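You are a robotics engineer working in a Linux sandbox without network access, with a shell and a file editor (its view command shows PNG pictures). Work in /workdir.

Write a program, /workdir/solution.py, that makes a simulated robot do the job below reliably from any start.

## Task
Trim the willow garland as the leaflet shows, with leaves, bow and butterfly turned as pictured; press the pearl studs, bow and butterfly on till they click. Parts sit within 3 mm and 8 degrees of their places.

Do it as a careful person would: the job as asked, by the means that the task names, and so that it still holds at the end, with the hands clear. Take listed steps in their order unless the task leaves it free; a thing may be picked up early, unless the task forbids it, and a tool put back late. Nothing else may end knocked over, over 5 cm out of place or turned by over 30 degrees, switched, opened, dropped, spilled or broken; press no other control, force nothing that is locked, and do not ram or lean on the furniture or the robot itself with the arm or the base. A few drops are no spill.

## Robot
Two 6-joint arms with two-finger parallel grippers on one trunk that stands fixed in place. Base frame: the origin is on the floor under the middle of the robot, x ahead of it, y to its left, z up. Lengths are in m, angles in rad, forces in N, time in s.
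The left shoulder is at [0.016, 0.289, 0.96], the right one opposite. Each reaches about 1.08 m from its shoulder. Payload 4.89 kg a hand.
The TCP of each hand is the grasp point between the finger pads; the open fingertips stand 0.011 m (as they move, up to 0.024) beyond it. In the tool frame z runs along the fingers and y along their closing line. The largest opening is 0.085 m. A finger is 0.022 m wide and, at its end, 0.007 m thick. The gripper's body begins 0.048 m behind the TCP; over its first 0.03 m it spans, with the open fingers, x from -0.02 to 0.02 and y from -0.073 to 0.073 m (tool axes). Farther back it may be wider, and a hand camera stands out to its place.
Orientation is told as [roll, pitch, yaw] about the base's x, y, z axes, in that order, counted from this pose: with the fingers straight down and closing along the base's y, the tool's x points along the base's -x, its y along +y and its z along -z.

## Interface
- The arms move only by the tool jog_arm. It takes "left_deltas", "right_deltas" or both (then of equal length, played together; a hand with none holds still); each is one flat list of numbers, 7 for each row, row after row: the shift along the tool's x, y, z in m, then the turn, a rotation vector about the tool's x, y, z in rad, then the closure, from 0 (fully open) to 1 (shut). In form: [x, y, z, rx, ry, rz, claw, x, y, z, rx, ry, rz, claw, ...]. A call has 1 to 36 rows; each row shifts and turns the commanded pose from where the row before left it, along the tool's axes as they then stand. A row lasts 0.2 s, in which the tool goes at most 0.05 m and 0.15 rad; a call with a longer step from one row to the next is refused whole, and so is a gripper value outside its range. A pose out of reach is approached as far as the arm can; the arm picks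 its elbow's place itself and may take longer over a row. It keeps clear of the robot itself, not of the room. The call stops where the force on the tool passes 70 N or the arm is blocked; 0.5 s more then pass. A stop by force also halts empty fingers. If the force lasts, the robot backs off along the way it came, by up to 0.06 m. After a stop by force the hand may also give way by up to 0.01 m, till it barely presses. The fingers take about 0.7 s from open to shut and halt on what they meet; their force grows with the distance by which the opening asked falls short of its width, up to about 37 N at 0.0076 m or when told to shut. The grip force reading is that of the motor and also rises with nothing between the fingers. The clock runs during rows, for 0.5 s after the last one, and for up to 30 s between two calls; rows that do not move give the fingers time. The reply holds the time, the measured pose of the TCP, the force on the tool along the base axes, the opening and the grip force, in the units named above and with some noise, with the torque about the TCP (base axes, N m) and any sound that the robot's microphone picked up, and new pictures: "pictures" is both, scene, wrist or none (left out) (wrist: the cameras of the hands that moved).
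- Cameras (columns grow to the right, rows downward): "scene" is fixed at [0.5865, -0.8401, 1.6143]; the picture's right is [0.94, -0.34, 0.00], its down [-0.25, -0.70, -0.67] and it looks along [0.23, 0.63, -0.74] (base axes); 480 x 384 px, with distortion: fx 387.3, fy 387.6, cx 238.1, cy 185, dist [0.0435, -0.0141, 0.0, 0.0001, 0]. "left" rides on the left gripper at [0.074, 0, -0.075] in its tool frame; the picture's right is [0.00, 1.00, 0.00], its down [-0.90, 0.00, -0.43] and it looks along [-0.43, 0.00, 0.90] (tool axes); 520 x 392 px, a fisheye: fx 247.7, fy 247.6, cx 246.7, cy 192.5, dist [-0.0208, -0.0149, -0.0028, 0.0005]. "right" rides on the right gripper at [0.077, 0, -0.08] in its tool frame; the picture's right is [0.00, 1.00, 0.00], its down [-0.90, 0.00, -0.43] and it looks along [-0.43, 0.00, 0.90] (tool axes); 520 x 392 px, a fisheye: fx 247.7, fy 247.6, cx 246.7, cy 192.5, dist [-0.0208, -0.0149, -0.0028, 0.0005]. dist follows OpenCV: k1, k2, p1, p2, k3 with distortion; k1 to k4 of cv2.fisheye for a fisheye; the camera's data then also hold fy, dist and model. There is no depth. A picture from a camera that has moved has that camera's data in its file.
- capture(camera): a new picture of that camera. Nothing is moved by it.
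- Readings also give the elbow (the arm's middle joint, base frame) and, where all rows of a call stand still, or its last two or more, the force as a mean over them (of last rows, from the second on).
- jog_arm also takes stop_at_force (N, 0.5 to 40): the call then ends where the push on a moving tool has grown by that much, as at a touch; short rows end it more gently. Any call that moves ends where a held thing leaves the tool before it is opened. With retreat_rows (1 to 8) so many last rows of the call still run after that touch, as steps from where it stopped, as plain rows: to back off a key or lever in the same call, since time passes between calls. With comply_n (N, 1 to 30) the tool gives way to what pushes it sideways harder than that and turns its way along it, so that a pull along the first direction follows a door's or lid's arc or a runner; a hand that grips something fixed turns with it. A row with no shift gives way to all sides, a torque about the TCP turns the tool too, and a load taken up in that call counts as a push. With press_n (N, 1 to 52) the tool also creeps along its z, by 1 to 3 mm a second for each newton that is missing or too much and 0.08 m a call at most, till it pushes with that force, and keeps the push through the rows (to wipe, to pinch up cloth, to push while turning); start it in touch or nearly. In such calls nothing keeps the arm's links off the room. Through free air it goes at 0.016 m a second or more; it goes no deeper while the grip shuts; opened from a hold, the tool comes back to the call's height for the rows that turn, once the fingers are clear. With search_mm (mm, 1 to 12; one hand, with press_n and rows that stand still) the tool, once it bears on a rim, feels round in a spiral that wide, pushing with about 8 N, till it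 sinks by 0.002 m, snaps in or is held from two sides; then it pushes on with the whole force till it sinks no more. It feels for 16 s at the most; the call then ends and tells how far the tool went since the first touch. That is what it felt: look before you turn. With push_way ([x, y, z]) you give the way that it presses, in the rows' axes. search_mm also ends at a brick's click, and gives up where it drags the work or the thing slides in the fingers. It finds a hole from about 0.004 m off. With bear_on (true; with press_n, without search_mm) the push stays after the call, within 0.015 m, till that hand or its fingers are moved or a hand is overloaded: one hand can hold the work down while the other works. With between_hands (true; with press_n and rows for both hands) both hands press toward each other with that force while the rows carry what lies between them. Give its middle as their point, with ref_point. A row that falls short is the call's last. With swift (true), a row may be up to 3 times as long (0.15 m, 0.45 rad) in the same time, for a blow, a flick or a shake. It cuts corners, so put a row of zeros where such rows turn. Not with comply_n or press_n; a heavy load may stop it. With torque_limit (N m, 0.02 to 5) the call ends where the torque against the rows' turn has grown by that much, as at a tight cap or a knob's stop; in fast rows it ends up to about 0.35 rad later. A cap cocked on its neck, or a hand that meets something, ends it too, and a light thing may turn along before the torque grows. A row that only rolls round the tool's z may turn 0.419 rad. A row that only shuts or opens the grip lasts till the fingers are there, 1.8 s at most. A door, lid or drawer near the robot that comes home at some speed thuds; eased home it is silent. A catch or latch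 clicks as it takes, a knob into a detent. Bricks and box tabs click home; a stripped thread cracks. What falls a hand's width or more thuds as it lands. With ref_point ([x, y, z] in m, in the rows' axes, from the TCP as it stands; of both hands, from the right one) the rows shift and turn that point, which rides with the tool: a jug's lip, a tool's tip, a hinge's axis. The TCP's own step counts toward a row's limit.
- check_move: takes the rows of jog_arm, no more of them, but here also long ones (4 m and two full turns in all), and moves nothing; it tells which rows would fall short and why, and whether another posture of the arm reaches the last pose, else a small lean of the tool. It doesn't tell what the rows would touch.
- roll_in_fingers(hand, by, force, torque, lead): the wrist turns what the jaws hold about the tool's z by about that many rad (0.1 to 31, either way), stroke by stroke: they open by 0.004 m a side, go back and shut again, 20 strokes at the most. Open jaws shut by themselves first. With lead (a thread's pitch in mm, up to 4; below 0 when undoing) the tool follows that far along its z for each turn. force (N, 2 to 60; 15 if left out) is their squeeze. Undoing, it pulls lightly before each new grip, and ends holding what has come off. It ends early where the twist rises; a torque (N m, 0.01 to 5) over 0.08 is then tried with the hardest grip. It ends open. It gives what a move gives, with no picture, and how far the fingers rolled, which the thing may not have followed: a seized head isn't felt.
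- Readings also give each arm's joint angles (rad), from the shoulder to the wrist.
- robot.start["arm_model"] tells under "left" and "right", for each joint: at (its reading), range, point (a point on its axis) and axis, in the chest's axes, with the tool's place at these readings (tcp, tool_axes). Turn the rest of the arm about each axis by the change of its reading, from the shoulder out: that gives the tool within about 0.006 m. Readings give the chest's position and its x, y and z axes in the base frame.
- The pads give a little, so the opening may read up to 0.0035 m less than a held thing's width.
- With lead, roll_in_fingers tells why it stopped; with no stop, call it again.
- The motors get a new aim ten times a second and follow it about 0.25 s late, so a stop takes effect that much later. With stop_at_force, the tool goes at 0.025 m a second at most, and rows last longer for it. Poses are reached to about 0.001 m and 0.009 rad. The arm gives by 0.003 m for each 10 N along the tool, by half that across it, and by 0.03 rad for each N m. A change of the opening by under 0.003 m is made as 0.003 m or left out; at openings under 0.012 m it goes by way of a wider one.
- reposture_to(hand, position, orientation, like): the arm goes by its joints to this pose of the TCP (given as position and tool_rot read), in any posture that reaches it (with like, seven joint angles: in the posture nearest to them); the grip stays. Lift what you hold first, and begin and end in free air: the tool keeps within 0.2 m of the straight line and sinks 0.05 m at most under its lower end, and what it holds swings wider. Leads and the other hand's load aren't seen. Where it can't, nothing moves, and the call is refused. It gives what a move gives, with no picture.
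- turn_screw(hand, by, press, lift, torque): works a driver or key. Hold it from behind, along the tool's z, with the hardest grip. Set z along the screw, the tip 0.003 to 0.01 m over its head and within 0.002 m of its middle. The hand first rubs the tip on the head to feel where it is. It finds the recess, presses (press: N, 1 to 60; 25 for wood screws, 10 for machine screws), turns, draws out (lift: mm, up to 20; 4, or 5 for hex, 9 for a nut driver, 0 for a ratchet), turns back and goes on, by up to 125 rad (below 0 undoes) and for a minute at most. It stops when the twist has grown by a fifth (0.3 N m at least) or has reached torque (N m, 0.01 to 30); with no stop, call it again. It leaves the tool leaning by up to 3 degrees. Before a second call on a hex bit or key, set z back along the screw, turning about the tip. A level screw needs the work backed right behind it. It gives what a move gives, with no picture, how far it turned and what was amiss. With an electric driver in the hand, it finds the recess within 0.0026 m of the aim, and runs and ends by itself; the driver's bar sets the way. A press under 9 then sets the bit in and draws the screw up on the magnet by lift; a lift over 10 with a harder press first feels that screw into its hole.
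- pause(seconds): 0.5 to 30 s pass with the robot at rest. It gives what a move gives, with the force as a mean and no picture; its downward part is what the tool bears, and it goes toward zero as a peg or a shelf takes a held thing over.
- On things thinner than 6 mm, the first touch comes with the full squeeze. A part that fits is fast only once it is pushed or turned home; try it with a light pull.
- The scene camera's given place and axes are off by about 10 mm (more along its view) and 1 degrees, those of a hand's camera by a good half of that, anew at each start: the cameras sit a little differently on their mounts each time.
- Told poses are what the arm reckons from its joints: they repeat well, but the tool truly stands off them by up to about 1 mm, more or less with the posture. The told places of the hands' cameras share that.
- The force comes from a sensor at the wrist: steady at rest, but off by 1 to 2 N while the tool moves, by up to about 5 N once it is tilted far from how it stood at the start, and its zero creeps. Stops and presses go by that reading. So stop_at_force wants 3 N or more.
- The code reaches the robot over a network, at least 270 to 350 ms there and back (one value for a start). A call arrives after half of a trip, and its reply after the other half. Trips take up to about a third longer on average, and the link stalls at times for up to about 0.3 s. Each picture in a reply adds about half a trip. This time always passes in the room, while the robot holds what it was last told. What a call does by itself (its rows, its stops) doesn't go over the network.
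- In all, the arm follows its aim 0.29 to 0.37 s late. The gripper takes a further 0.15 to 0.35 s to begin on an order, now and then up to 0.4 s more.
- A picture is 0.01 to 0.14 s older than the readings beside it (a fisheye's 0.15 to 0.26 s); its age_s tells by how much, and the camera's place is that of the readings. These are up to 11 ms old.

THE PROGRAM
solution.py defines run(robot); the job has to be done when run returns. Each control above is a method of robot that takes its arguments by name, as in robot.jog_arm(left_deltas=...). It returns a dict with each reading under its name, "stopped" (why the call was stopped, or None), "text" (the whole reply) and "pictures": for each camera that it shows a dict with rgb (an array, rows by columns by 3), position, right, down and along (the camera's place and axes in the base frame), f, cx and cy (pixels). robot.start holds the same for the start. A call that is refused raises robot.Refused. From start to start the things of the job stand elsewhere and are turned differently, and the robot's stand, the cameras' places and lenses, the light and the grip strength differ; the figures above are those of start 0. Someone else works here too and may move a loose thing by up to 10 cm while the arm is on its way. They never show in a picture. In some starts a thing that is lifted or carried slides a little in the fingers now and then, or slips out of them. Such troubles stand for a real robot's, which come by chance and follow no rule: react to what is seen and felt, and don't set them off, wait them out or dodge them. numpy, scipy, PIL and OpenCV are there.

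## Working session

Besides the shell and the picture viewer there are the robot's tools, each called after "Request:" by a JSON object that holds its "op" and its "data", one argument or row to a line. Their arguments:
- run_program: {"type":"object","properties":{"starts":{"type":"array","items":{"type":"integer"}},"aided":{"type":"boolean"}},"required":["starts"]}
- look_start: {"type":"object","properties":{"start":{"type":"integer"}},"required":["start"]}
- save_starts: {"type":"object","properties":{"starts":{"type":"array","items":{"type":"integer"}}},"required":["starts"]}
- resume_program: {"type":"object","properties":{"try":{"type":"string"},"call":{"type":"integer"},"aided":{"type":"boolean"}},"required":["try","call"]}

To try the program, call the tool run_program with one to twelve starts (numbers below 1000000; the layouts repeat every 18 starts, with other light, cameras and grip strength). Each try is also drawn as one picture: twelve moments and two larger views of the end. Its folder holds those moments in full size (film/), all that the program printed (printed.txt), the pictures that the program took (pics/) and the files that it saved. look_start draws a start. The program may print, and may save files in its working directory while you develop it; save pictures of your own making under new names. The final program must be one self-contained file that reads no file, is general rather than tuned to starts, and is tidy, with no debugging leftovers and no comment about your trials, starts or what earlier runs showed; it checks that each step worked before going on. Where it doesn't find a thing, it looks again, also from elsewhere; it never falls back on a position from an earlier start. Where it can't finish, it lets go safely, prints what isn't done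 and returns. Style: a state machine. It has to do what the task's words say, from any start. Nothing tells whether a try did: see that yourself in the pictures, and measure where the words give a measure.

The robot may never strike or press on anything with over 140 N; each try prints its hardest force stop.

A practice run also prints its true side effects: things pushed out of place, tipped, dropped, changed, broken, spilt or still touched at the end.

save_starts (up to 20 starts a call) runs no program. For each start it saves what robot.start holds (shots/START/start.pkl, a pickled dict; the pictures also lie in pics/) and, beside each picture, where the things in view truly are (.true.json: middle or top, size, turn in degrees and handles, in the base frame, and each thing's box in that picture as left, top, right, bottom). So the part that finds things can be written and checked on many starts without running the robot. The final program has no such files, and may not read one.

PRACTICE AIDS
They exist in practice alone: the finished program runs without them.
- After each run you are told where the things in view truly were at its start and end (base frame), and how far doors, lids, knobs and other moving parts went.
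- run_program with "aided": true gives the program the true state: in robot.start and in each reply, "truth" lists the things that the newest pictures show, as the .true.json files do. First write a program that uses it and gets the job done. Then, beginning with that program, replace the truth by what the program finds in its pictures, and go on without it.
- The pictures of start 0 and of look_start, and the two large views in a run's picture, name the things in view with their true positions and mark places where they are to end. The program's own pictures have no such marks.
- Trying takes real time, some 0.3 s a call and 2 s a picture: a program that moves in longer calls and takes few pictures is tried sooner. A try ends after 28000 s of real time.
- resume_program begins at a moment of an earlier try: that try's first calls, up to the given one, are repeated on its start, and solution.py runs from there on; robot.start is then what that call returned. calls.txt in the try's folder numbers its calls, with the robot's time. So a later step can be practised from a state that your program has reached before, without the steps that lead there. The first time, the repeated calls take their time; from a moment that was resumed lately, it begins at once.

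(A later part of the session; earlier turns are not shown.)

```bash
cd /workdir; ls; ls dev runs; wc -l src/*.py; cat src/g_job.py
```

```text
dev
pics
runs
shots
solution.py
src
start0
trace.txt
v
dev:
build.sh
cal_1.pkl
cal_7.pkl
e1.py
e2.py
e3.py
e4.py
e5.py
e6.py
ed.py
geo.py
geo2.py
geo3.py
hook.py
kin.py
lib.py
mont.py
mount0_left.pkl
mount0_right.pkl
mv.py
par.sh
parts_1.pkl
parts_12.pkl
parts_13.pkl
parts_15.pkl
parts_2.pkl
parts_3.pkl
parts_4.pkl
parts_5.pkl
parts_6.pkl
parts_7.pkl
parts_8.pkl
parts_9.pkl
sc.py
scen1.py
sh.py
showlog.py
sight_1.pkl
sight_7.pkl
src_010
st.py
t1.py
t10.py
t11.py
t12.py
t13.py
t14.py
t15.py
t16.py
t17.py
t18.py
t19.py
t2.py
t20.py
t21.py
t22.py
t23.py
t3.py
t4.py
t5.py
t6.py
t7.py
t8.py
t9.py
tr.py
x.py

runs:
002_start0
003_start0
004_start0
005_start0
006_start0
007_start1
007_start12
007_start13
007_start15
007_start2
007_start3
007_start4
007_start5
007_start6
007_start7
007_start8
007_start9
008_start20
008_start25
009_start20
009_start25
010_start36
010_start37
010_start39
010_start40
010_start41
010_start42
010_start43
010_start44
010_start46
010_start47
010_start50
010_start52
011_start1
011_start3
011_start4
011_start5
011_start8
011_start9
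  217 src/a_geom.py
  287 src/b_fit.py
  133 src/c_things.py
  193 src/d_arm.py
  417 src/e_see.py
  259 src/f_plan.py
  489 src/g_job.py
 1995 total


# ---------------------------------------------------------------- the job

# Camera places (x, y) from which the ring is sought.
RING_LOOKOUTS = ((0.72, 0.08), (0.64, 0.0), (0.78, 0.2), (0.6, 0.25), (0.8, -0.05), (0.5, 0.1))
# Views round the ring that calibrate a camera: yaw, tilt, distance, and angle off the camera's axis.
CALIBRATION_VIEWS = ((0, 0.3, 0.23, 0), (1.3, 0.3, 0.23, 0), (2.3, -0.2, 0.21, -0.1), (0, -0.15, 0.21, -0.05),
                     (-2.3, -0.2, 0.21, -0.1), (-1.3, 0.2, 0.22, -0.05))
# Rounds of camera places from which parts are sought: ahead of the ring, beside it, over the table, and tilt.
SURVEYS = ([(-0.15, y, 0.29, 0.0) for y in (0.04, 0.24, 0.44)] + [(0.0, y, 0.29, 0.15) for y in (0.44, 0.24, 0.04)],
           [(-0.19, y, 0.24, 0.1) for y in (-0.02, 0.12, 0.26, 0.4, 0.54)]
           + [(-0.05, y, 0.24, 0.0) for y in (0.54, 0.4, 0.26, 0.12, -0.02)]
           + [(0.07, y, 0.27, 0.2) for y in (0.05, 0.2, 0.35, 0.5)])
# Camera places from which one part is sought: ahead of where it was, beside it, and over the table.
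SEARCH_VIEWS = ((-0.06, -0.08, 0.25), (-0.13, 0.0, 0.26), (-0.06, 0.08, 0.25), (0.0, 0.0, 0.24))
NEEDED = collections.Counter(kind for parts in STEPS for kind in parts.values())
SHOULDER = 0.0213              # where the pegs get thicker, over their discs
EMPTY = 2 * MM                 # the opening under which shut fingers have nothing in them
MOST_SETBACKS = 12             # in a row, with no part put on


class Job:
    """The state machine: each state is a method that does one thing and returns the next state."""

    def __init__(self, robot):
        self.refusal = robot.Refused
        self.arms = [Arm(robot, "right"), Arm(robot, "left")]
        self.arm = self.arms[1]
        self.garland, self.parts = Garland(), []
        self.planner = Planner(self.arms, self.garland, self.parts)
        self.seat_heights = {}
        self.rest_height = max(arm.tool.p[2] for arm in self.arms)
        self.task = self.held = self.trouble = None
        self.setbacks = self.surveys = 0
        self.thumbed = set()

    def step(self, state):
        """Runs a state; after a refused call, the job is wound up."""
        try:
            return state()
        except self.refusal as refusal:
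            self.trouble = f"a call was refused ({refusal})"
            return self.report if state in (self.give_up, self.finish) else self.give_up

    def run(self):
        state = self.find_ring
        while state:
            state = self.step(state)

    # ------------------------------------------------------------ helpers

    @property
    def travel_height(self):
        return self.garland.table + TRAVEL_HEIGHT if self.garland.pose else self.rest_height

    def go(self, pose):
        return self.arm.move(*self.arm.route(pose, self.travel_height))

    def look_from(self, pose):
        return self.arm.look(*self.arm.route(pose, self.travel_height))

    def rise(self):
        return self.arm.move(self.arm.aim.at_height(max(self.travel_height, self.arm.aim.p[2])))

    def park(self):
        self.go(Pose(np.array([0.5, 0.42 * self.arm.side, self.rest_height]), attitude(0)))

    def use(self, arm):
        """Makes an arm the working one, with the other out of its way."""
        if arm is not self.arm:
            self.park()
            self.arm = arm
        if arm in self.seat_heights:
            self.garland.pose = self.garland.pose.at_height(self.seat_heights[arm])

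    def setback(self, trouble, state):
        """Notes what went wrong and goes on with a state, unless that has happened too often."""
        print("Setback:", trouble)
        self.trouble = trouble
        self.setbacks += 1
        return state if self.setbacks <= MOST_SETBACKS else self.give_up

    def wanted(self):
        """The first unfinished step, and the parts that it still wants by seat."""
        for step, parts in enumerate(STEPS):
            wanted = {seat: kind for seat, kind in parts.items() if kind not in self.garland.stacks[seat]}
            if wanted:
                return step, wanted
        return None, {}

    def missing(self):
        """How many parts of each kind are neither on the ring nor known on the table."""
        return NEEDED - collections.Counter([*itertools.chain(*self.garland.stacks), *(part.sort for part in self.parts)])

    def enlist(self, found):
        """Adds to the known parts, keeping of each kind the likeliest, as many as are needed."""
        fresh = [part for part in found if not any(part.matches(known, 12 * MM) for known in self.parts)]
        ranked = sorted(self.parts + fresh, key=lambda part: -part.likeness)
        self.parts.clear()
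        for part in ranked:
            if self.missing()[part.sort]:
                self.parts.append(part)
        self.planner.table_points += [part.pose.p for part in fresh if part.likeness > 0.8 and not part.views]

    def goal(self):
        """Where the task's part is to be."""
        task = self.task
        if task.seat is None:
            return task.resting
        return self.garland.place_on(task.seat) @ Pose.flat([0, 0, 0], math.radians(task.spin))

    def on_peg(self, height):
        """A height over the disc of the task's seat, counted from the goal instead."""
        return self.garland.pose.p[2] + height - self.goal().p[2]

    def peg_tip(self):
        return self.on_peg(seat_model(self.task.seat, ()).height)

    def threaded(self):
        """Whether the held part may be on its peg, so that raising it would lift the ring."""
        return (self.task.seat is not None and self.height() < self.peg_tip()
                and length(((self.arm.tool @ self.held).p - self.goal().p)[:2]) < 10 * MM)

    def tool_for(self, above):
        """The tool's pose that has the held part so far above its goal."""
        return self.goal().shifted(UP * above) @ self.held.inverse()

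    def height(self):
        """How far the held part is above its goal."""
        return (self.arm.tool @ self.held).p[2] - self.goal().p[2]

    def holding(self):
        return abs(self.arm.opening - self.task.hold.width * MM) < 2.5 * MM

    def let_go(self):
        self.arm.grip(self.task.hold.width * MM + 9 * MM)
        self.held = None

    def measure_held(self, view):
        """Measures the part in the fingers, then hides it in the view; tells whether it was seen."""
        kind, tool = self.task.part.kind, self.arm.tool
        part = in_hand(view, kind, tool, tool @ self.held)
        if part.likeness > 0.5:
            self.held = tool.inverse() @ part.pose
        view.hide([(tool @ self.held).place(kind.model.hull)], 4)
        return part.likeness > 0.5

    # ------------------------------------------------------------ states: looking

    def find_ring(self):
        for arm in self.arms:
            self.use(arm)
            for x, y in RING_LOOKOUTS:
                view = self.look_from(arm.camera_at([x, y * arm.side, self.rest_height + 0.04]))
                self.garland.pose = self.garland.discover(view)
                if self.garland.pose:
                    return self.calibrate
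        self.trouble = "the ring was not found"
        return self.give_up

    def calibrate(self):
        """Finds how the working arm's camera truly sits, from views all round the ring."""
        arm, middle = self.arm, self.garland.pose.p
        bearing = arm.posture(Pose(middle, attitude(0)))[0]
        views = [self.look_from(arm.aimed_at(middle, bearing + yaw, tilt, distance + 0.01 * self.setbacks, aside))
                 for yaw, tilt, distance, aside in CALIBRATION_VIEWS]
        found = calibrated(self.garland, views)
        if found is None:
            self.garland.pose = next(filter(None, map(self.garland.discover, views[::-1])), self.garland.pose)
            return self.setback("the views of the ring disagree", self.calibrate)
        arm.mount, self.garland.pose = found
        self.seat_heights[arm] = self.garland.pose.p[2]
        self.planner.table_points += [seat_on(self.garland.pose, seat).p for seat in range(8)]
        self.scan(SURVEYS[0], KINDS)
        waiting = [other for other in self.arms if other not in self.seat_heights]
        if waiting:
            self.use(waiting[0])
        return self.calibrate if waiting else self.choose

    def scan(self, places, kinds):
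        """Looks for upright parts of some kinds on the working arm's side of the table; returns the views."""
        arm, ring = self.arm, self.garland.pose
        arm.asked = FULLY_OPEN
        views = [self.look_from(arm.camera_at(ring.place([x, y * arm.side, z - SEAT_HEIGHT]), ring.yaw, tilt))
                 for x, y, z, tilt in places]
        self.planner.table_views += views
        self.enlist(confirmed([parts_in(view, kinds, self.garland) for view in views]))
        return views

    def seek_out(self, views, kind):
        """Enlists the missing parts of a kind that some views show, however they lie."""
        found = sought(views, kind, self.garland, self.parts, self.missing()[kind])
        self.enlist(found)
        return found

    def survey(self):
        """Looks the whole table over again for what is missing."""
        self.surveys += 1
        for arm in sorted(self.arms, key=lambda arm: arm is not self.arm):
            if self.missing():
                self.use(arm)
                views = self.scan(SURVEYS[self.surveys % len(SURVEYS)], [] if self.task else list(self.missing()))
                for kind in self.missing():
                    self.seek_out(views, kind)
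        return self.choose

    def search_near(self):
        """Looks for the task's part round where it was last known."""
        arm, part = self.arm, self.task.part
        if part in self.parts:
            self.parts.remove(part)
        arm.asked = FULLY_OPEN
        middle = np.r_[part.pose.p[:2], self.garland.table]
        bearing = arm.posture(Pose(middle, attitude(0)))[0]
        views = [self.look_from(arm.camera_at(middle + turn(UP * bearing) @ offset, bearing, 0.1))
                 for offset in SEARCH_VIEWS]
        self.garland.follow(max(views, key=lambda view: len(self.garland.in_sight(view, self.garland.pose))))
        for found in self.seek_out(views, part.sort):
            found.shifted = part.shifted and not found.views
        return self.survey if self.missing()[part.sort] else self.choose

    def choose(self):
        step, wanted = self.wanted()
        if not wanted:
            return self.finish
        if self.missing() and not self.surveys:
            return self.survey
        task = self.planner.next_task(step, wanted, self.arm)
        if task is None:
            self.setbacks += 3
            self.parts[:] = [part for part in self.parts if part.sort not in wanted.values()]
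            names = " or ".join(dict.fromkeys(kind.name for kind in wanted.values()))
            return self.setback(f"no {names} was found within reach", self.survey)
        self.task = task
        self.use(task.arm)
        self.arm.clicked = False
        return self.judge if task.seat is not None and task.part.views else self.approach

    # ------------------------------------------------------------ states: taking a part

    def approach(self):
        """Goes over the part and measures it."""
        task, part = self.task, self.task.part
        self.arm.asked = min(task.hold.width * MM + SPARE_OPENING, FULLY_OPEN)
        view = self.look_from((part.pose @ task.grasp).at_height(self.travel_height))
        if part.views:
            found = measured([view], part.kind, part.pose)
            found = found if found.likeness > 0.45 else None
        else:
            found = recognised(view, part.kind, part.pose, 15 * MM, part.kind.like_enough - 0.05)
        if found is None:
            return self.setback(f"the {part.kind.name} is not where it was", self.search_near)
        moved = length(part.pose.twist_to(found.pose) * [1, 1, 1, 0, 0, 0.03]) > 7 * MM
        part.pose = found.pose
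        return self.setback(f"the {part.kind.name} has moved", self.choose) if moved else self.descend

    def descend(self):
        """Brings the open fingers down round the part, and checks that it stands between them."""
        arm, part = self.arm, self.task.part
        above, pose = arm.view, part.pose @ self.task.grasp
        before = pose.shifted(0.024 * part.pose.R[:, 2])
        arm.move(arm.within_reach(before.at_height(max(before.p[2], arm.aim.p[2] - 0.02))), before)
        if arm.feel(pose, 4 * MM, 5.0) or arm.tool.p[2] - pose.p[2] < 2.5 * MM:
            found = measured([above, arm.look()], part.kind, part.pose)
            if (found.likeness > 0.3 or not part.kind.shows_in_shade) and found.matches(part, 3 * MM):
                part.pose = found.pose
                return self.close
        return self.missed("did not come down round")

    def missed(self, how):
        self.planner.misses.append(self.task.part.pose @ self.task.grasp)
        self.rise()
        return self.setback(f"the fingers {how} the {self.task.part.kind.name}", self.search_near)

    def close(self):
        arm, task = self.arm, self.task
        pose = task.part.pose @ task.grasp
        if length((pose.p - arm.tool.p)[:2]) > 1.5 * MM or pose.p[2] < arm.tool.p[2] - 1.2 * MM:
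            arm.move(pose.shifted(UP * 3 * MM), pose, step=3 * MM)
        arm.grip(0.0)
        if not self.holding():
            arm.grip(task.hold.width * MM + SPARE_OPENING)
            return self.missed("did not close on")
        held = arm.tool.inverse() @ task.part.pose
        self.held = Pose(held.p * [1, 0, 1], held.R)
        return self.set_down if task.seat is None else self.carry

    def lost(self):
        """The part has left the pads: it has fallen, or it is caught somewhere in the hand."""
        part, threaded, caught = self.task.part, self.threaded(), self.arm.opening > EMPTY
        if caught and not threaded:
            return self.setback(f"the {part.kind.name} has shifted off the pads", self.put_back)
        part.pose = self.arm.tool @ self.held
        if caught:
            self.let_go()
        self.held = None
        self.rise()
        return self.setback(f"the {part.kind.name} slipped out",
                            self.thumb if threaded and part.kind.snaps else self.search_near)

    def put_back(self):
        """Sets the held part down where it was taken."""
        task, pose = self.task, self.task.part.pose
        if task.seat is not None:
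            task.seat, task.spot, task.spin = None, pose.p, math.degrees(pose.yaw)
        if not self.holding() or not self.arm.reaches(self.tool_for(0.03)):
            self.held = task.grasp.inverse()
        return self.set_down

    def set_down(self):
        """Puts the held part on its spot on the table."""
        arm, part = self.arm, self.task.part
        arrived = self.go(self.tool_for(15 * MM))
        if arrived and arm.opening > EMPTY:
            arm.feel(self.tool_for(-1.5 * MM))
        if not arrived or arm.opening < EMPTY:
            return self.lost
        sure = self.holding() and not self.setbacks
        part.pose, part.shifted = self.goal(), True
        self.let_go()
        self.rise()
        if part.views:
            return self.setback(f"the {part.kind.name} had to be set straight", self.search_near)
        return self.choose if sure else self.search_near

    # ------------------------------------------------------------ states: putting it on

    def lookout(self):
        """The pose near the seat from which the camera sees the ring best, past the held part."""
        arm, above = self.arm, self.tool_for(0.0).at_height(self.travel_height)
        frame, body = turn(UP * (self.goal().yaw + math.radians(self.task.yaw))), self.held.place(self.task.part.kind.model.hull)

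        def worth(pose):
            seats = self.garland.in_sight(arm.outlook(pose, [body]), self.garland.pose)
            return min(len(seats), 5) + 1.5 * (self.task.seat in seats) - 15 * length(pose.p - above.p)

        poses = [above.shifted(frame @ [ahead, aside, 0]) for ahead in (0, 0.03, 0.06, -0.04, -0.08)
                 for aside in (0, 0.04, -0.04)]
        inside = [pose for pose in poses if length((pose.p - self.garland.pose.p)[:2]) < RING_RADIUS + 0.04]
        return max(filter(arm.reaches, inside), key=worth, default=above)

    def carry(self):
        """Brings the part over the ring and measures both."""
        view = self.look_from(self.lookout())
        if not self.holding():
            return self.lost
        seen = self.measure_held(view)
        if not self.garland.follow(view, self.task.seat):
            return self.setback("the ring is not where it was", self.refind_ring)
        slide = self.task.grasp @ self.held
        if not seen or slide.lean > 0.2 or length(slide.p) > 8 * MM or not self.arm.reaches(self.tool_for(0.03)):
            return self.setback(f"the {self.task.part.kind.name} sits badly in the fingers", self.put_back)
        return self.thread

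    def refind_ring(self):
        arm, ring = self.arm, self.garland.pose
        for yaw in (0.0, 0.8, -0.8):
            view = self.look_from(arm.aimed_at(ring.p, ring.yaw + yaw, 0.0, 0.28, -0.4))
            if self.held:
                view.hide([(arm.tool @ self.held).place(self.task.part.kind.model.hull)], 4)
            self.garland.pose = (self.garland.discover(view) or ring).at_height(ring.p[2])
            if self.garland.follow(view):
                break
        return self.carry if self.held else self.choose

    def thread(self):
        """Lowers the part over its peg, feeling for the hole where it bears on the peg's tip or shoulder."""
        arm, kind, tip = self.arm, self.task.part.kind, self.peg_tip()
        past = (tip if kind.snaps else self.on_peg(SHOULDER)) - 3 * MM
        if not self.go(self.tool_for(tip + 12 * MM)):
            return self.lost
        if self.holding():
            arm.settle(self.tool_for(tip + 4 * MM))
            arm.feel(self.tool_for(3.5 * MM if kind.snaps else -0.5 * MM))
        pushes = 0
        while self.holding() and self.height() > past and pushes < 5:
            arm.press(8, **{"search_mm": 4} if pushes % 2 else {})
            pushes += 1
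        if not self.holding():
            return self.lost
        if self.height() > tip - 2 * MM:
            self.rise()
            return self.setback(f"the {kind.name} did not go over its peg", self.carry)
        return self.straighten if pushes > 1 and kind.pointed else self.seat

    def straighten(self):
        """Turns the part on its peg, since it may have rolled in the fingers."""
        arm = self.arm
        for _ in range(2):
            self.measure_held(arm.look())
            part = arm.tool @ self.held
            error = wrap(self.goal().yaw - part.yaw)
            if abs(error) < 0.035 or arm.clicked:
                break
            straight = Pose(part.p, turn(UP * error) @ part.R) @ self.held.inverse()
            arm.move(straight.shifted(UP * 2.5 * MM), straight, step=2.5 * MM)
        return self.seat

    def seat(self):
        """Presses the part till it clicks, if it is one that does, and lets go."""
        arm, kind = self.arm, self.task.part.kind
        for force in (5, 16, 25, 32) if kind.snaps else ():
            if self.holding() and not arm.clicked:
                arm.press(force)
        self.let_go()
        return self.thumb if kind.snaps and not arm.clicked else self.verify

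    def thumb(self):
        """Presses on the part's top with the shut fingertips; hard only on one that is there to be snapped on."""
        arm, task, kind = self.arm, self.task, self.task.part.kind
        top = self.goal().shifted(UP * kind.model.height) @ grasp(SHUT_TIPS, task.yaw, task.tilt)
        self.rise()
        arm.grip(0.0)
        self.go(top.shifted(UP * (self.peg_tip() + 5 * MM)))
        arm.press(5)
        if arm.tool.p[2] > top.p[2] - 2 * MM:
            self.thumbed.add((task.seat, kind))
            for force in (25, 40) if kind.snaps else ():
                if not arm.clicked:
                    arm.press(force)
        self.rise()
        arm.grip(task.hold.width * MM + SPARE_OPENING)
        return self.verify

    def verify(self):
        """Checks from above that the part is on its seat."""
        arm, task, part = self.arm, self.task, self.task.part
        view = arm.look(arm.aim.at_height(self.travel_height))
        self.garland.follow(view, without=task.seat)
        part.pose = self.goal()
        found = recognised(view, part.kind, part.pose, 4 * MM, 0.5)
        if found and found.matches(part, 3 * MM):
            part.pose = found.pose
        elif not arm.clicked:
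            return self.setback(f"the {part.kind.name} was not seen on its seat", self.search_near)
        return self.judge

    def judge(self):
        """Decides what a part that is on its peg still needs."""
        task, kind = self.task, self.task.part.kind
        off = self.goal().twist_to(task.part.pose)
        if kind.pointed and abs(off[5]) > math.radians(4 if self.setbacks < 4 else 7):
            return self.setback(f"the {kind.name} is turned wrongly", self.align)
        if (off[2] > 3 * MM or kind.snaps) and not self.arm.clicked and (task.seat, kind) not in self.thumbed:
            return self.setback(f"the {kind.name} is not home", self.thumb)
        self.garland.stacks[task.seat] += (kind,)
        self.parts.remove(task.part)
        self.setbacks = 0
        return self.choose

    def align(self):
        """Takes hold of the part on its peg again and turns it."""
        arm, task = self.arm, self.task
        pose = task.part.pose @ task.grasp
        arm.asked = task.hold.width * MM + SPARE_OPENING
        self.go(pose.shifted(UP * 0.024))
        if arm.feel(pose, 4 * MM, 5.0) or arm.tool.p[2] - pose.p[2] < 2.5 * MM:
            arm.grip(0.0)
            if self.holding():
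                arm.move(Pose(task.part.pose.p, self.goal().R) @ task.grasp, torque_limit=0.3)
            self.let_go()
        return self.verify

    # ------------------------------------------------------------ states: ending

    def give_up(self):
        """Lets go of what is held: on its peg if it is there, or else on the table."""
        print("Giving up:", self.trouble)
        if self.held and not self.threaded():
            self.put_back()
            if self.go(self.tool_for(15 * MM)):
                self.arm.feel(self.tool_for(-1.5 * MM))
        if self.held:
            self.let_go()
        return self.finish

    def finish(self):
        self.park()
        return self.report

    def report(self):
        undone = [f"{kind.name} on seat {seat}" for parts in STEPS for seat, kind in parts.items()
                  if kind not in self.garland.stacks[seat]]
        print("Not done: " + ", ".join(undone) if undone else "The garland is trimmed.")


def run(robot):
    Job(robot).run()
```

```bash
cd /workdir; cat src/d_arm.py src/f_plan.py
```

```text
# ---------------------------------------------------------------- the arms

FULLY_OPEN = 0.085
WRIST_TO_TCP, WRIST_AHEAD, WRIST_ASIDE = 0.242, 0.1, 0.134
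LONGEST_STRETCH, WIDEST_ROLL = 0.81, 2.88


def finger_reach(opening):
    """How far the fingertips stand beyond the TCP."""
    return MM * float(np.interp(opening / MM, [0, 20, 40, 60, 85], [23.8, 24, 22.6, 18.7, 10.9]))


def hand_blocks(opening):
    """The pads, their backs, the linkages and the body, each as eight corners in the tool frame."""
    gap, tip = opening / 2 / MM, finger_reach(opening) / MM
    wide = 45 + gap / 1.5
    ends = (((11, gap, gap + 7, tip), (11, gap, gap + 7, tip - 37.5)),
            ((7.5, gap + 7, gap + 14, tip - 6), (7.5, gap + 7, gap + 14, tip - 37.5)),
            ((13.5, gap, min(gap + 40, wide), tip - 37), (20, 5, wide, -48)),
            ((20, 0, wide, -48), (35, 0, wide, -78)))
    return [MM * np.array([[x, side * y, z] for half, inner, outer, z in block
                           for x in (-half, half) for y in (inner, outer)])
            for block in ends for side in (1, -1)]


CAMERA_BLOCK = MM * np.array([[x, y, z] for z in (-60, -110) for x in (35, 100) for y in (-25, 25)])
WRIST_BLOCK = MM * np.array([[x, y, z] for z, half in ((-90, 38), (-280, 62)) for x in (-half, half) for y in (-half, half)])


@functools.cache
def hand_points(opening):
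    """Points spread through the hand, its camera and the wrist, in the tool frame."""
    z, x, y = (np.linspace([1, 0], [0, 1], count) for count in (4, 5, 6))
    weights = np.einsum("ai,bj,ck->abcijk", z, x, y).reshape(-1, 8)
    return np.concatenate([weights @ block for block in (*hand_blocks(opening), CAMERA_BLOCK, WRIST_BLOCK)])


def attitude(yaw, tilt=0.0):
    """Tool axes: at yaw 0 the camera is on the robot's side; tilt swings the fingertips away from it."""
    return turn(UP * yaw) @ turn([0.0, -tilt, 0.0]) @ FINGERS_DOWN


class Arm:
    """One arm with its hand camera; aim is the pose that it was last told to take."""

    def __init__(self, robot, name):
        self.robot, self.name = robot, name
        self.side = 1 if name == "left" else -1
        self.base = np.add(robot.start["chest position"], robot.start["arm_model"][name]["point"][0])
        self.offset = np.zeros(3)
        self.clicked = False
        self.note(robot.start)
        self.aim = self.tool
        self.asked = FULLY_OPEN
        picture = robot.start["pictures"][name]
        self.lens = Lens(picture)
        self.view = View(picture, self.lens)
        self.bracket = self.tool.inverse() @ self.view.told
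        self.mount, self.gains = Pose.flat([0, 0, 0]), None

    def note(self, reply):
        angles = reply[self.name + "_tool_rot"]
        self.tool = Pose(reply[self.name + "_position"] + self.offset,
                         Rotation.from_euler("xyz", angles).as_matrix() @ FINGERS_DOWN)
        self.opening = reply[self.name + "_gripper_width"]
        self.clicked |= bool(re.search(r"heard:.*(snap|click)", reply.get("text", "")))
        self.reply = reply

    def posture(self, pose):
        """The heading of the arm's plane, the wrist's roll against it and the arm's stretch at a pose."""
        wrist = pose.p - WRIST_TO_TCP * pose.R[:, 2] - self.base
        bearing = math.atan2(wrist[1], wrist[0]) + self.side * math.asin(
            min(1.0, WRIST_ASIDE / length(wrist[:2])))
        across = heading(bearing + math.pi / 2)
        ahead = unit(np.cross(pose.R[:, 2], across))
        roll = math.atan2(-ahead @ pose.R[:, 1], -ahead @ pose.R[:, 0])
        joint = wrist - WRIST_AHEAD * ahead
        return bearing, roll, length(joint - across * (across @ joint))

    def strain(self, pose):
        """How awkward a pose is for the arm; infinite if it is out of reach."""
        bearing, roll, stretch = self.posture(pose)
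        sideways = abs(pose.R[:, 2] @ heading(bearing + math.pi / 2))
        if abs(roll) > WIDEST_ROLL or stretch > LONGEST_STRETCH or sideways > 0.85:
            return math.inf
        return 2.3 * math.acos(min(1.0, -pose.R[2, 2])) + 0.1 * roll ** 2 + 10 * max(0.0, stretch - 0.79)

    def reaches(self, pose):
        return self.strain(pose) < math.inf

    def within_reach(self, pose):
        """The pose, drawn towards the arm's base as far as needed."""
        inward = unit((self.base - pose.p) * [1, 1, 0])
        for _ in range(60):
            if self.posture(pose)[2] < LONGEST_STRETCH:
                break
            pose = pose.shifted(5 * MM * inward)
        return pose

    def route(self, goal, height):
        """Poses that lead up to a safe height, across and down to the goal, within the wrist's range."""
        start, end = (pose.at_height(max(pose.p[2], height)) for pose in (self.aim, goal))
        swing = sum(self.posture(end)[:2]) - sum(self.posture(start)[:2])
        rest = Pose(start.p, turn(UP * swing) @ start.R).twist_to(end)
        count = max(1, math.ceil(max(length(rest[:3]) / 0.045, (abs(swing) + length(rest[3:])) / 0.135)))
        across = [Pose(start.p, turn(UP * swing * share) @ start.R).moved(rest * share)
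                  for share in np.arange(count + 1) / count]
        return [self.within_reach(pose) for pose in across] + [goal]

    def rows(self, goals, step):
        rows, here = [], self.aim
        for goal in goals:
            twist = here.twist_to(goal)
            count = math.ceil(max(length(twist[:3]) / step, length(twist[3:]) / 0.14) - 1e-6)
            for _ in range(count):
                there = here.moved(twist / count)
                change = here.inverse() @ there
                rows.append([*change.p, *turn_vector(change.R)])
                here = there
        return rows

    def play(self, rows, **options):
        claw = 1.0 - self.asked / FULLY_OPEN
        flat = [float(number) for row in rows for number in (*row, claw)]
        self.note(self.robot.jog_arm(**{self.name + "_deltas": flat}, **options))
        for row in rows:
            self.aim = self.aim @ Pose(np.array(row[:3]), turn(row[3:]))
        if self.reply["stopped"] or "press_n" in options or length(self.aim.p - self.tool.p) > 3 * MM:
            self.aim = self.tool
        return not self.reply["stopped"]

    def move(self, *goals, step=0.047, still=0, **options):
        """Goes through the goals, then stands still for some rows; tells whether nothing stopped it."""
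        rows = self.rows(goals, step)
        rows += [[0.0] * 6] * (still if rows else max(still, 1))
        while len(rows) > 36:
            if not self.play(rows[:30]):
                return False
            rows = rows[30:]
        return self.play(rows, **options)

    def settle(self, goal):
        """Comes down to the goal from just above it, making up for what the arm stood off its aim."""
        self.aim = Pose(self.tool.p, self.aim.R)
        return self.move(goal, step=3 * MM, still=1)

    def feel(self, goal, step=2.5 * MM, force=4.0):
        """Goes straight to the goal, or till it touches something; tells whether the way was free."""
        start = self.aim
        if self.move(goal, step=max(step, length(goal.p - start.p) / 30), stop_at_force=force):
            return True
        way = unit(goal.p - start.p)
        self.aim = Pose(start.p + way * (way @ (self.tool.p - start.p)), goal.R)
        return False

    def press(self, force, **options):
        """Pushes straight down."""
        self.move(still=5, press_n=force, push_way=(-self.aim.R[2]).tolist(), **options)

    def grip(self, opening):
        self.asked = min(max(opening, 0.0), FULLY_OPEN)
        self.move(still=2)

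    def look(self, *goals):
        """Goes through the goals and returns the hand camera's view from the last."""
        self.move(*goals, still=3, pictures="wrist")
        picture = self.reply["pictures"].get(self.name) or self.robot.capture(camera=self.name)["pictures"][self.name]
        if self.gains is None:
            self.gains = white_balance(picture["rgb"])
        self.view = View(picture, self.lens, self.mount, self.gains)
        tool = self.view.told @ self.bracket.inverse()
        self.offset = self.offset + tool.p - self.tool.p
        self.aim = self.tool = tool
        self.view.hide([tool.place(block) for block in hand_blocks(self.opening)], 2)
        return self.view

    def outlook(self, pose, bodies):
        """What the camera would have before it at a pose, with some bodies (tool frame) in the hand."""
        view = copy.copy(self.view)
        view.camera, view.hidden = pose @ self.bracket @ self.mount, ~self.lens.usable
        view.hide([pose.place(body) for body in (*hand_blocks(self.opening), *bodies)], 4)
        return view

    def camera_at(self, point, yaw=0.0, tilt=0.0):
        R = attitude(yaw, tilt)
        return self.within_reach(Pose(point - R @ self.bracket.p, R))

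    def aimed_at(self, point, yaw, tilt, distance, aside=0.0):
        """The pose from which the camera sees a point at a distance, aside (rad) from its axis."""
        sight = attitude(yaw, tilt) @ self.bracket.R @ [0.0, math.sin(aside), math.cos(aside)]
        return self.camera_at(point - distance * sight, yaw, tilt)


# ---------------------------------------------------------------- planning

TRAVEL_HEIGHT = 0.118          # of the TCP over the table
TALLEST = 0.085                # more than anything of the kit stands over the table
SPARE_OPENING = 12 * MM
AWKWARD = 1.5                  # the cost of a task at which its part is first moved to a better spot
FITTING_TILTS = (0, 8, -8, 14, -14, 20, -20)
MOVING_TILTS = (0, 8, -8, 14, -14, 20, -20, 28, -28, -36, -44)
RIGHTING_TILTS = (14, 20, 28)


@functools.lru_cache(5000)
def grasp(hold, yaw, tilt):
    """The tool's pose in the frame of a part that it holds; yaw and tilt are in degrees."""
    yaw, tilt = math.radians(yaw), math.radians(tilt)
    R, way = attitude(yaw, tilt), math.copysign(MM, tilt)
    overlap = min(11 * math.cos(tilt), hold.contact + 2 / max(math.tan(abs(tilt)), 1e-3))
    lowest_corner = UP * hold.height * MM - way * overlap * heading(yaw)
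    return Pose(lowest_corner - way * 11 * R[:, 0] - finger_reach(hold.width * MM) * R[:, 2], R)


def clearance(things, clouds):
    """For each cloud of points, how far it can come straight down past some things (pose, model)."""
    least, low, high = np.full(len(clouds), np.inf), clouds.min(axis=(0, 1)), clouds.max(axis=(0, 1))
    for pose, model in things:
        if length((np.clip(pose.p, low, high) - pose.p)[:2]) < model.radius + 0.01:
            x, y, z = np.moveaxis(pose.local(clouds) / MM, -1, 0).astype(np.float32)
            for layer in model.layers:
                least = np.minimum(least, MM * np.maximum(layer.gap(x, y), z - layer.high).min(axis=1))
    return least


def stacks_after(step):
    return [tuple(parts[seat] for parts in STEPS[:step + 1] if seat in parts) for seat in range(8)]


def step_of(kind):
    return next(step for step, parts in enumerate(STEPS) if kind in parts.values())


@dataclass
class Task:
    """One arm takes one part to a seat, or else to a spot on the table."""
    cost: float
    arm: Arm
    part: Part
    hold: Hold
    yaw: int                   # of the hand against the part
    tilt: int
    spin: int = 0              # of the part against its seat or spot
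    seat: int = None
    spot: np.ndarray = None
    topple: int = 0            # by which the part is turned over on the way to its spot

    @property
    def grasp(self):
        return grasp(self.hold, self.yaw, self.tilt)

    @property
    def resting(self):
        """The part's pose on its spot; one that is turned over stands on its edge."""
        R = turn(UP * math.radians(self.spin)) @ turn(math.radians(self.topple) * heading(math.radians(self.yaw + 90)))
        lowest = min((layer.corners @ R[2]).min() for layer in self.part.kind.model.layers)
        return Pose(self.spot - UP * lowest, R)


def cheapest(tasks):
    return min(filter(None, tasks), key=lambda task: task.cost, default=None)


class Planner:
    """Chooses how to take parts and where to put them down in between."""

    def __init__(self, arms, garland, parts):
        self.arms, self.garland, self.parts = arms, garland, parts
        self.table_points, self.table_views = [], []
        self.misses = []       # poses of the hand at which a grasp has failed

    def strains(self, arm, place, hold, tilt, things, yaws=None, willow=True):
        """How awkward the hand is at each yaw at which it can hold a part in that place."""
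        table, poses, costs = self.garland.table, {}, {}
        for yaw in yaws or hold.yaws:
            pose = place @ grasp(hold, yaw, tilt)
            cost = arm.strain(pose.at_height(table + TRAVEL_HEIGHT))
            if cost < math.inf:
                missed = sum(length(pose.twist_to(miss) / [1, 1, 1, 50, 50, 50]) < 0.01 for miss in self.misses)
                poses[yaw], costs[yaw] = pose, cost + 0.7 * missed
        if not costs:
            return {}
        hand = hand_points(hold.width * MM + SPARE_OPENING)
        clouds = np.array([pose.place(hand) for pose in poses.values()], np.float32)
        clouds = clouds[:, clouds[..., 2].min(axis=0) < table + TALLEST]
        if not clouds.size:
            return costs
        gaps = np.where(clouds[..., 2].min(axis=1) > table - MM, clearance(things, clouds), 0.0)
        if willow:
            over = clouds[..., 2] - self.garland.pose.p[2]
            gaps = np.minimum(gaps, np.maximum(self.garland.distance(clouds), over).min(axis=1))
        return {yaw: cost + 100 * max(0.0, 10 * MM - gap) for (yaw, cost), gap in zip(costs.items(), gaps) if gap > MM}

    def around(self, part, stacks):
        others = [(other.pose, other.kind.model) for other in self.parts if other is not part]
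        return others + list(self.garland.things(stacks))

    def lies_open(self, pose, kind, stacks):
        """Whether nothing on the ring overhangs a part that lies there."""
        return clearance(self.garland.things(stacks), pose.place(kind.model.footprint)[None])[0] > 2 * MM

    def fitting(self, arm, part, seat, stacks, pose=None):
        """The best way for an arm to put a part, from its own or another pose, straight on a seat."""
        if part.views and not pose:
            return None
        pose, kind = pose or part.pose, part.kind
        if not self.lies_open(pose, kind, stacks):
            return None
        hold, best = kind.holds[0], None
        below = stacks_after(step_of(kind) - 1)[seat]
        place = seat_on(self.garland.pose, seat).shifted(UP * sum(under.model.height for under in below))
        for tilt in FITTING_TILTS:
            if abs(tilt) > hold.steepest or best and best.cost < 0.08 * abs(tilt):
                break
            picks = self.strains(arm, pose, hold, tilt, self.around(part, stacks))
            puts = picks and self.strains(arm, place, hold, tilt, self.garland.things(stacks, seat), willow=False)
            best = cheapest([best] + [Task(picks[a] + puts[b], arm, part, hold, a, tilt, b - a, seat)
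                                      for a in picks for b in puts if (b - a) % (kind.period or 1) == 0])
        return best

    def adjusting(self, part, seat):
        """The best way to take hold of a part that is on its peg already, and to turn it as it should be."""
        kind, place = part.kind, self.garland.place_on(seat)
        hold, period = kind.holds[0], kind.period or 360
        spin = period * round(math.degrees(part.pose.yaw - place.yaw) / period)
        tasks = []
        for arm, tilt in itertools.product(self.arms, FITTING_TILTS):
            picks, puts = (self.strains(arm, pose, hold, tilt, self.garland.things(self.garland.stacks, seat), willow=False)
                           for pose in (part.pose, place @ Pose.flat([0, 0, 0], math.radians(spin))))
            tasks += [Task(picks[yaw] + puts[yaw], arm, part, hold, yaw, tilt, spin, seat) for yaw in picks if yaw in puts]
        return cheapest(tasks)

    def liftable(self, part, pose, holds, tilts):
        """The ways to take a part up from a pose, best first."""
        things = self.around(part, self.garland.stacks)
        return sorted((Task(cost + (not hold.firm), arm, part, hold, yaw, tilt)
                       for arm in self.arms for hold in holds for tilt in tilts if abs(tilt) <= hold.steepest
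                       for yaw, cost in self.strains(arm, pose, hold, tilt, things).items()),
                      key=lambda task: task.cost)

    def overturnable(self, part, pose):
        """The ways to take a fallen part from a pose so that the hand can then turn it over, best first."""
        tilts = [tilt for tilt in RIGHTING_TILTS if part.kind.topple - tilt <= 80]
        return self.liftable(part, pose, part.kind.holds[:1], tilts)

    def righting(self, part):
        """A way to take a fallen part up and turn it over on a free spot."""
        things = self.around(part, self.garland.stacks)
        spots = list(itertools.islice(self.free_spots(part, 0.02), 10))
        for pick, lift in itertools.product(self.overturnable(part, part.pose)[:4], (0.0, 0.012, 0.024)):
            tasks = [dataclasses.replace(pick, spin=spin, spot=spot + UP * lift, topple=part.kind.topple)
                     for spot in spots for spin in range(0, 360, 20)]
            for task in tasks:
                task.cost = self.strains(task.arm, task.resting, task.hold, task.tilt, things, [task.yaw]).get(task.yaw, math.inf)
            if tasks and cheapest(tasks).cost < math.inf:
                return cheapest(tasks)
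        return None

    def gets_trapped(self, part):
        """Whether the parts that go on the ring before it will keep the hand from a part."""
        if self.garland.distance(part.pose.p) > 0.1:
            return False
        stacks = stacks_after(step_of(part.kind))
        things, hold = self.around(part, stacks), part.kind.holds[0]
        costs = [cost for arm in self.arms for tilt in FITTING_TILTS if abs(tilt) <= hold.steepest
                 for cost in self.strains(arm, part.pose, hold, tilt, things).values()]
        return not self.lies_open(part.pose, part.kind, stacks) or min(costs, default=AWKWARD) >= AWKWARD

    def is_bare(self, spot, radius):
        """Whether two of the views of the table showed nothing but even ground round a spot."""
        points = spot + np.array([share * radius * heading(k * math.pi / 12)
                                  for share in (0.2, 0.4, 0.6, 0.8, 1.0) for k in range(24)])
        spreads = []
        for view in self.table_views:
            if view.shows(points).all():
                u, v = np.round(view.project(points)).astype(int).T
                spreads.append(np.ptp(np.log(view.rgb[v, u] + 40), axis=0).max())
        return len(spreads) > 1 and sorted(spreads)[1] < 0.3

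    def free_spots(self, part, spare=0.0):
        """Bare places on the table between the things seen on it, best first."""
        ring, radius = self.garland.pose, part.kind.model.radius + spare
        hull = cv2.convexHull(np.array([point[:2] for point in self.table_points], np.float32))
        spots = []
        for x, y in itertools.product(np.arange(-10, 11) * 0.02, np.arange(-20, 21) * 0.02):
            spot = ring.place([x, y, -SEAT_HEIGHT])
            room = min([length(spot - other.pose.p) - other.kind.model.radius
                        for other in self.parts if other is not part] + [self.garland.distance(spot) - 0.025]) - radius
            if room > 0.012 and cv2.pointPolygonTest(hull, spot[:2].tolist(), True) > 0.5 * radius:
                stretch = min(length((spot - arm.base)[:2]) for arm in self.arms)
                spots.append((length(spot - part.pose.p) + 2 * max(0.0, stretch - 0.84) - 5 * min(room, 0.05), spot))
        spots.sort(key=lambda entry: entry[0])
        return (spot for _, spot in spots if self.is_bare(spot, radius + 8 * MM))

    def moving(self, part, seat=None):
        """A way to bring a part to a spot from where it can be righted, or go on its seat when its turn comes."""
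        def onward(pose):
            if part.kind.upright:
                return cheapest(self.overturnable(part, pose))
            return cheapest(self.fitting(arm, part, seat, stacks_after(step_of(part.kind)), pose) for arm in self.arms)

        things = self.around(part, self.garland.stacks)
        picks = self.liftable(part, part.pose, part.kind.holds, MOVING_TILTS)[:3]
        for spot, pick in itertools.product(itertools.islice(self.free_spots(part), 15), picks):
            puts = self.strains(pick.arm, Pose.flat(spot), pick.hold, pick.tilt, things, range(0, 360, 20))
            tasks = []
            for yaw in sorted(puts, key=puts.get)[:8 if part.kind.upright else 4]:
                then = onward(Pose.flat(spot, math.radians(yaw - pick.yaw)))
                if then:
                    tasks.append(dataclasses.replace(pick, cost=0.3 * puts[yaw] + then.cost, spin=yaw - pick.yaw, spot=spot))
            if tasks:
                return cheapest(tasks)
        return None

    def pairs(self, wanted):
        """The seats of a step, each with the part that suits it, taken from right to left."""
        for kind in dict.fromkeys(wanted.values()):
            seats = [seat for seat in wanted if wanted[seat] is kind]
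            parts = [part for part in self.parts if part.kind is kind]
            costs = [[length(part.pose.p - seat_on(self.garland.pose, seat).p) ** 2 for part in parts] for seat in seats]
            for row, column in zip(*linear_sum_assignment(costs)):
                yield seats[row], parts[column]

    def next_task(self, step, wanted, busy):
        """What to do next for a step that still wants some seats filled; the busy arm is favoured."""
        for part, seat in itertools.product(self.parts, wanted):
            if part.kind is wanted[seat] and self.garland.bears(part.pose, seat):
                return self.adjusting(part, seat)
        for part in self.parts:
            task = part.kind.upright and (self.righting(part) or self.moving(part))
            if task:
                return task
        waiting = [pair for later in STEPS[step + 1:] for pair in self.pairs(later)]
        for seat, part in waiting:
            task = not part.shifted and self.gets_trapped(part) and self.moving(part, seat)
            if task:
                return task
        pairs = sorted(self.pairs(wanted), key=lambda pair: -busy.side * pair[1].pose.p[1])
        for seat, part in pairs:
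            task = cheapest(self.fitting(arm, part, seat, self.garland.stacks) for arm in self.arms)
            if task is None or task.cost > AWKWARD and not part.shifted:
                task = self.moving(part, seat) or task
            if task:
                return task
        for seat, neighbour in waiting:
            in_the_way = any(length(neighbour.pose.p - part.pose.p) < 0.1 for _, part in pairs)
            task = in_the_way and not neighbour.shifted and self.moving(neighbour, seat)
            if task:
                return task
        return None
```

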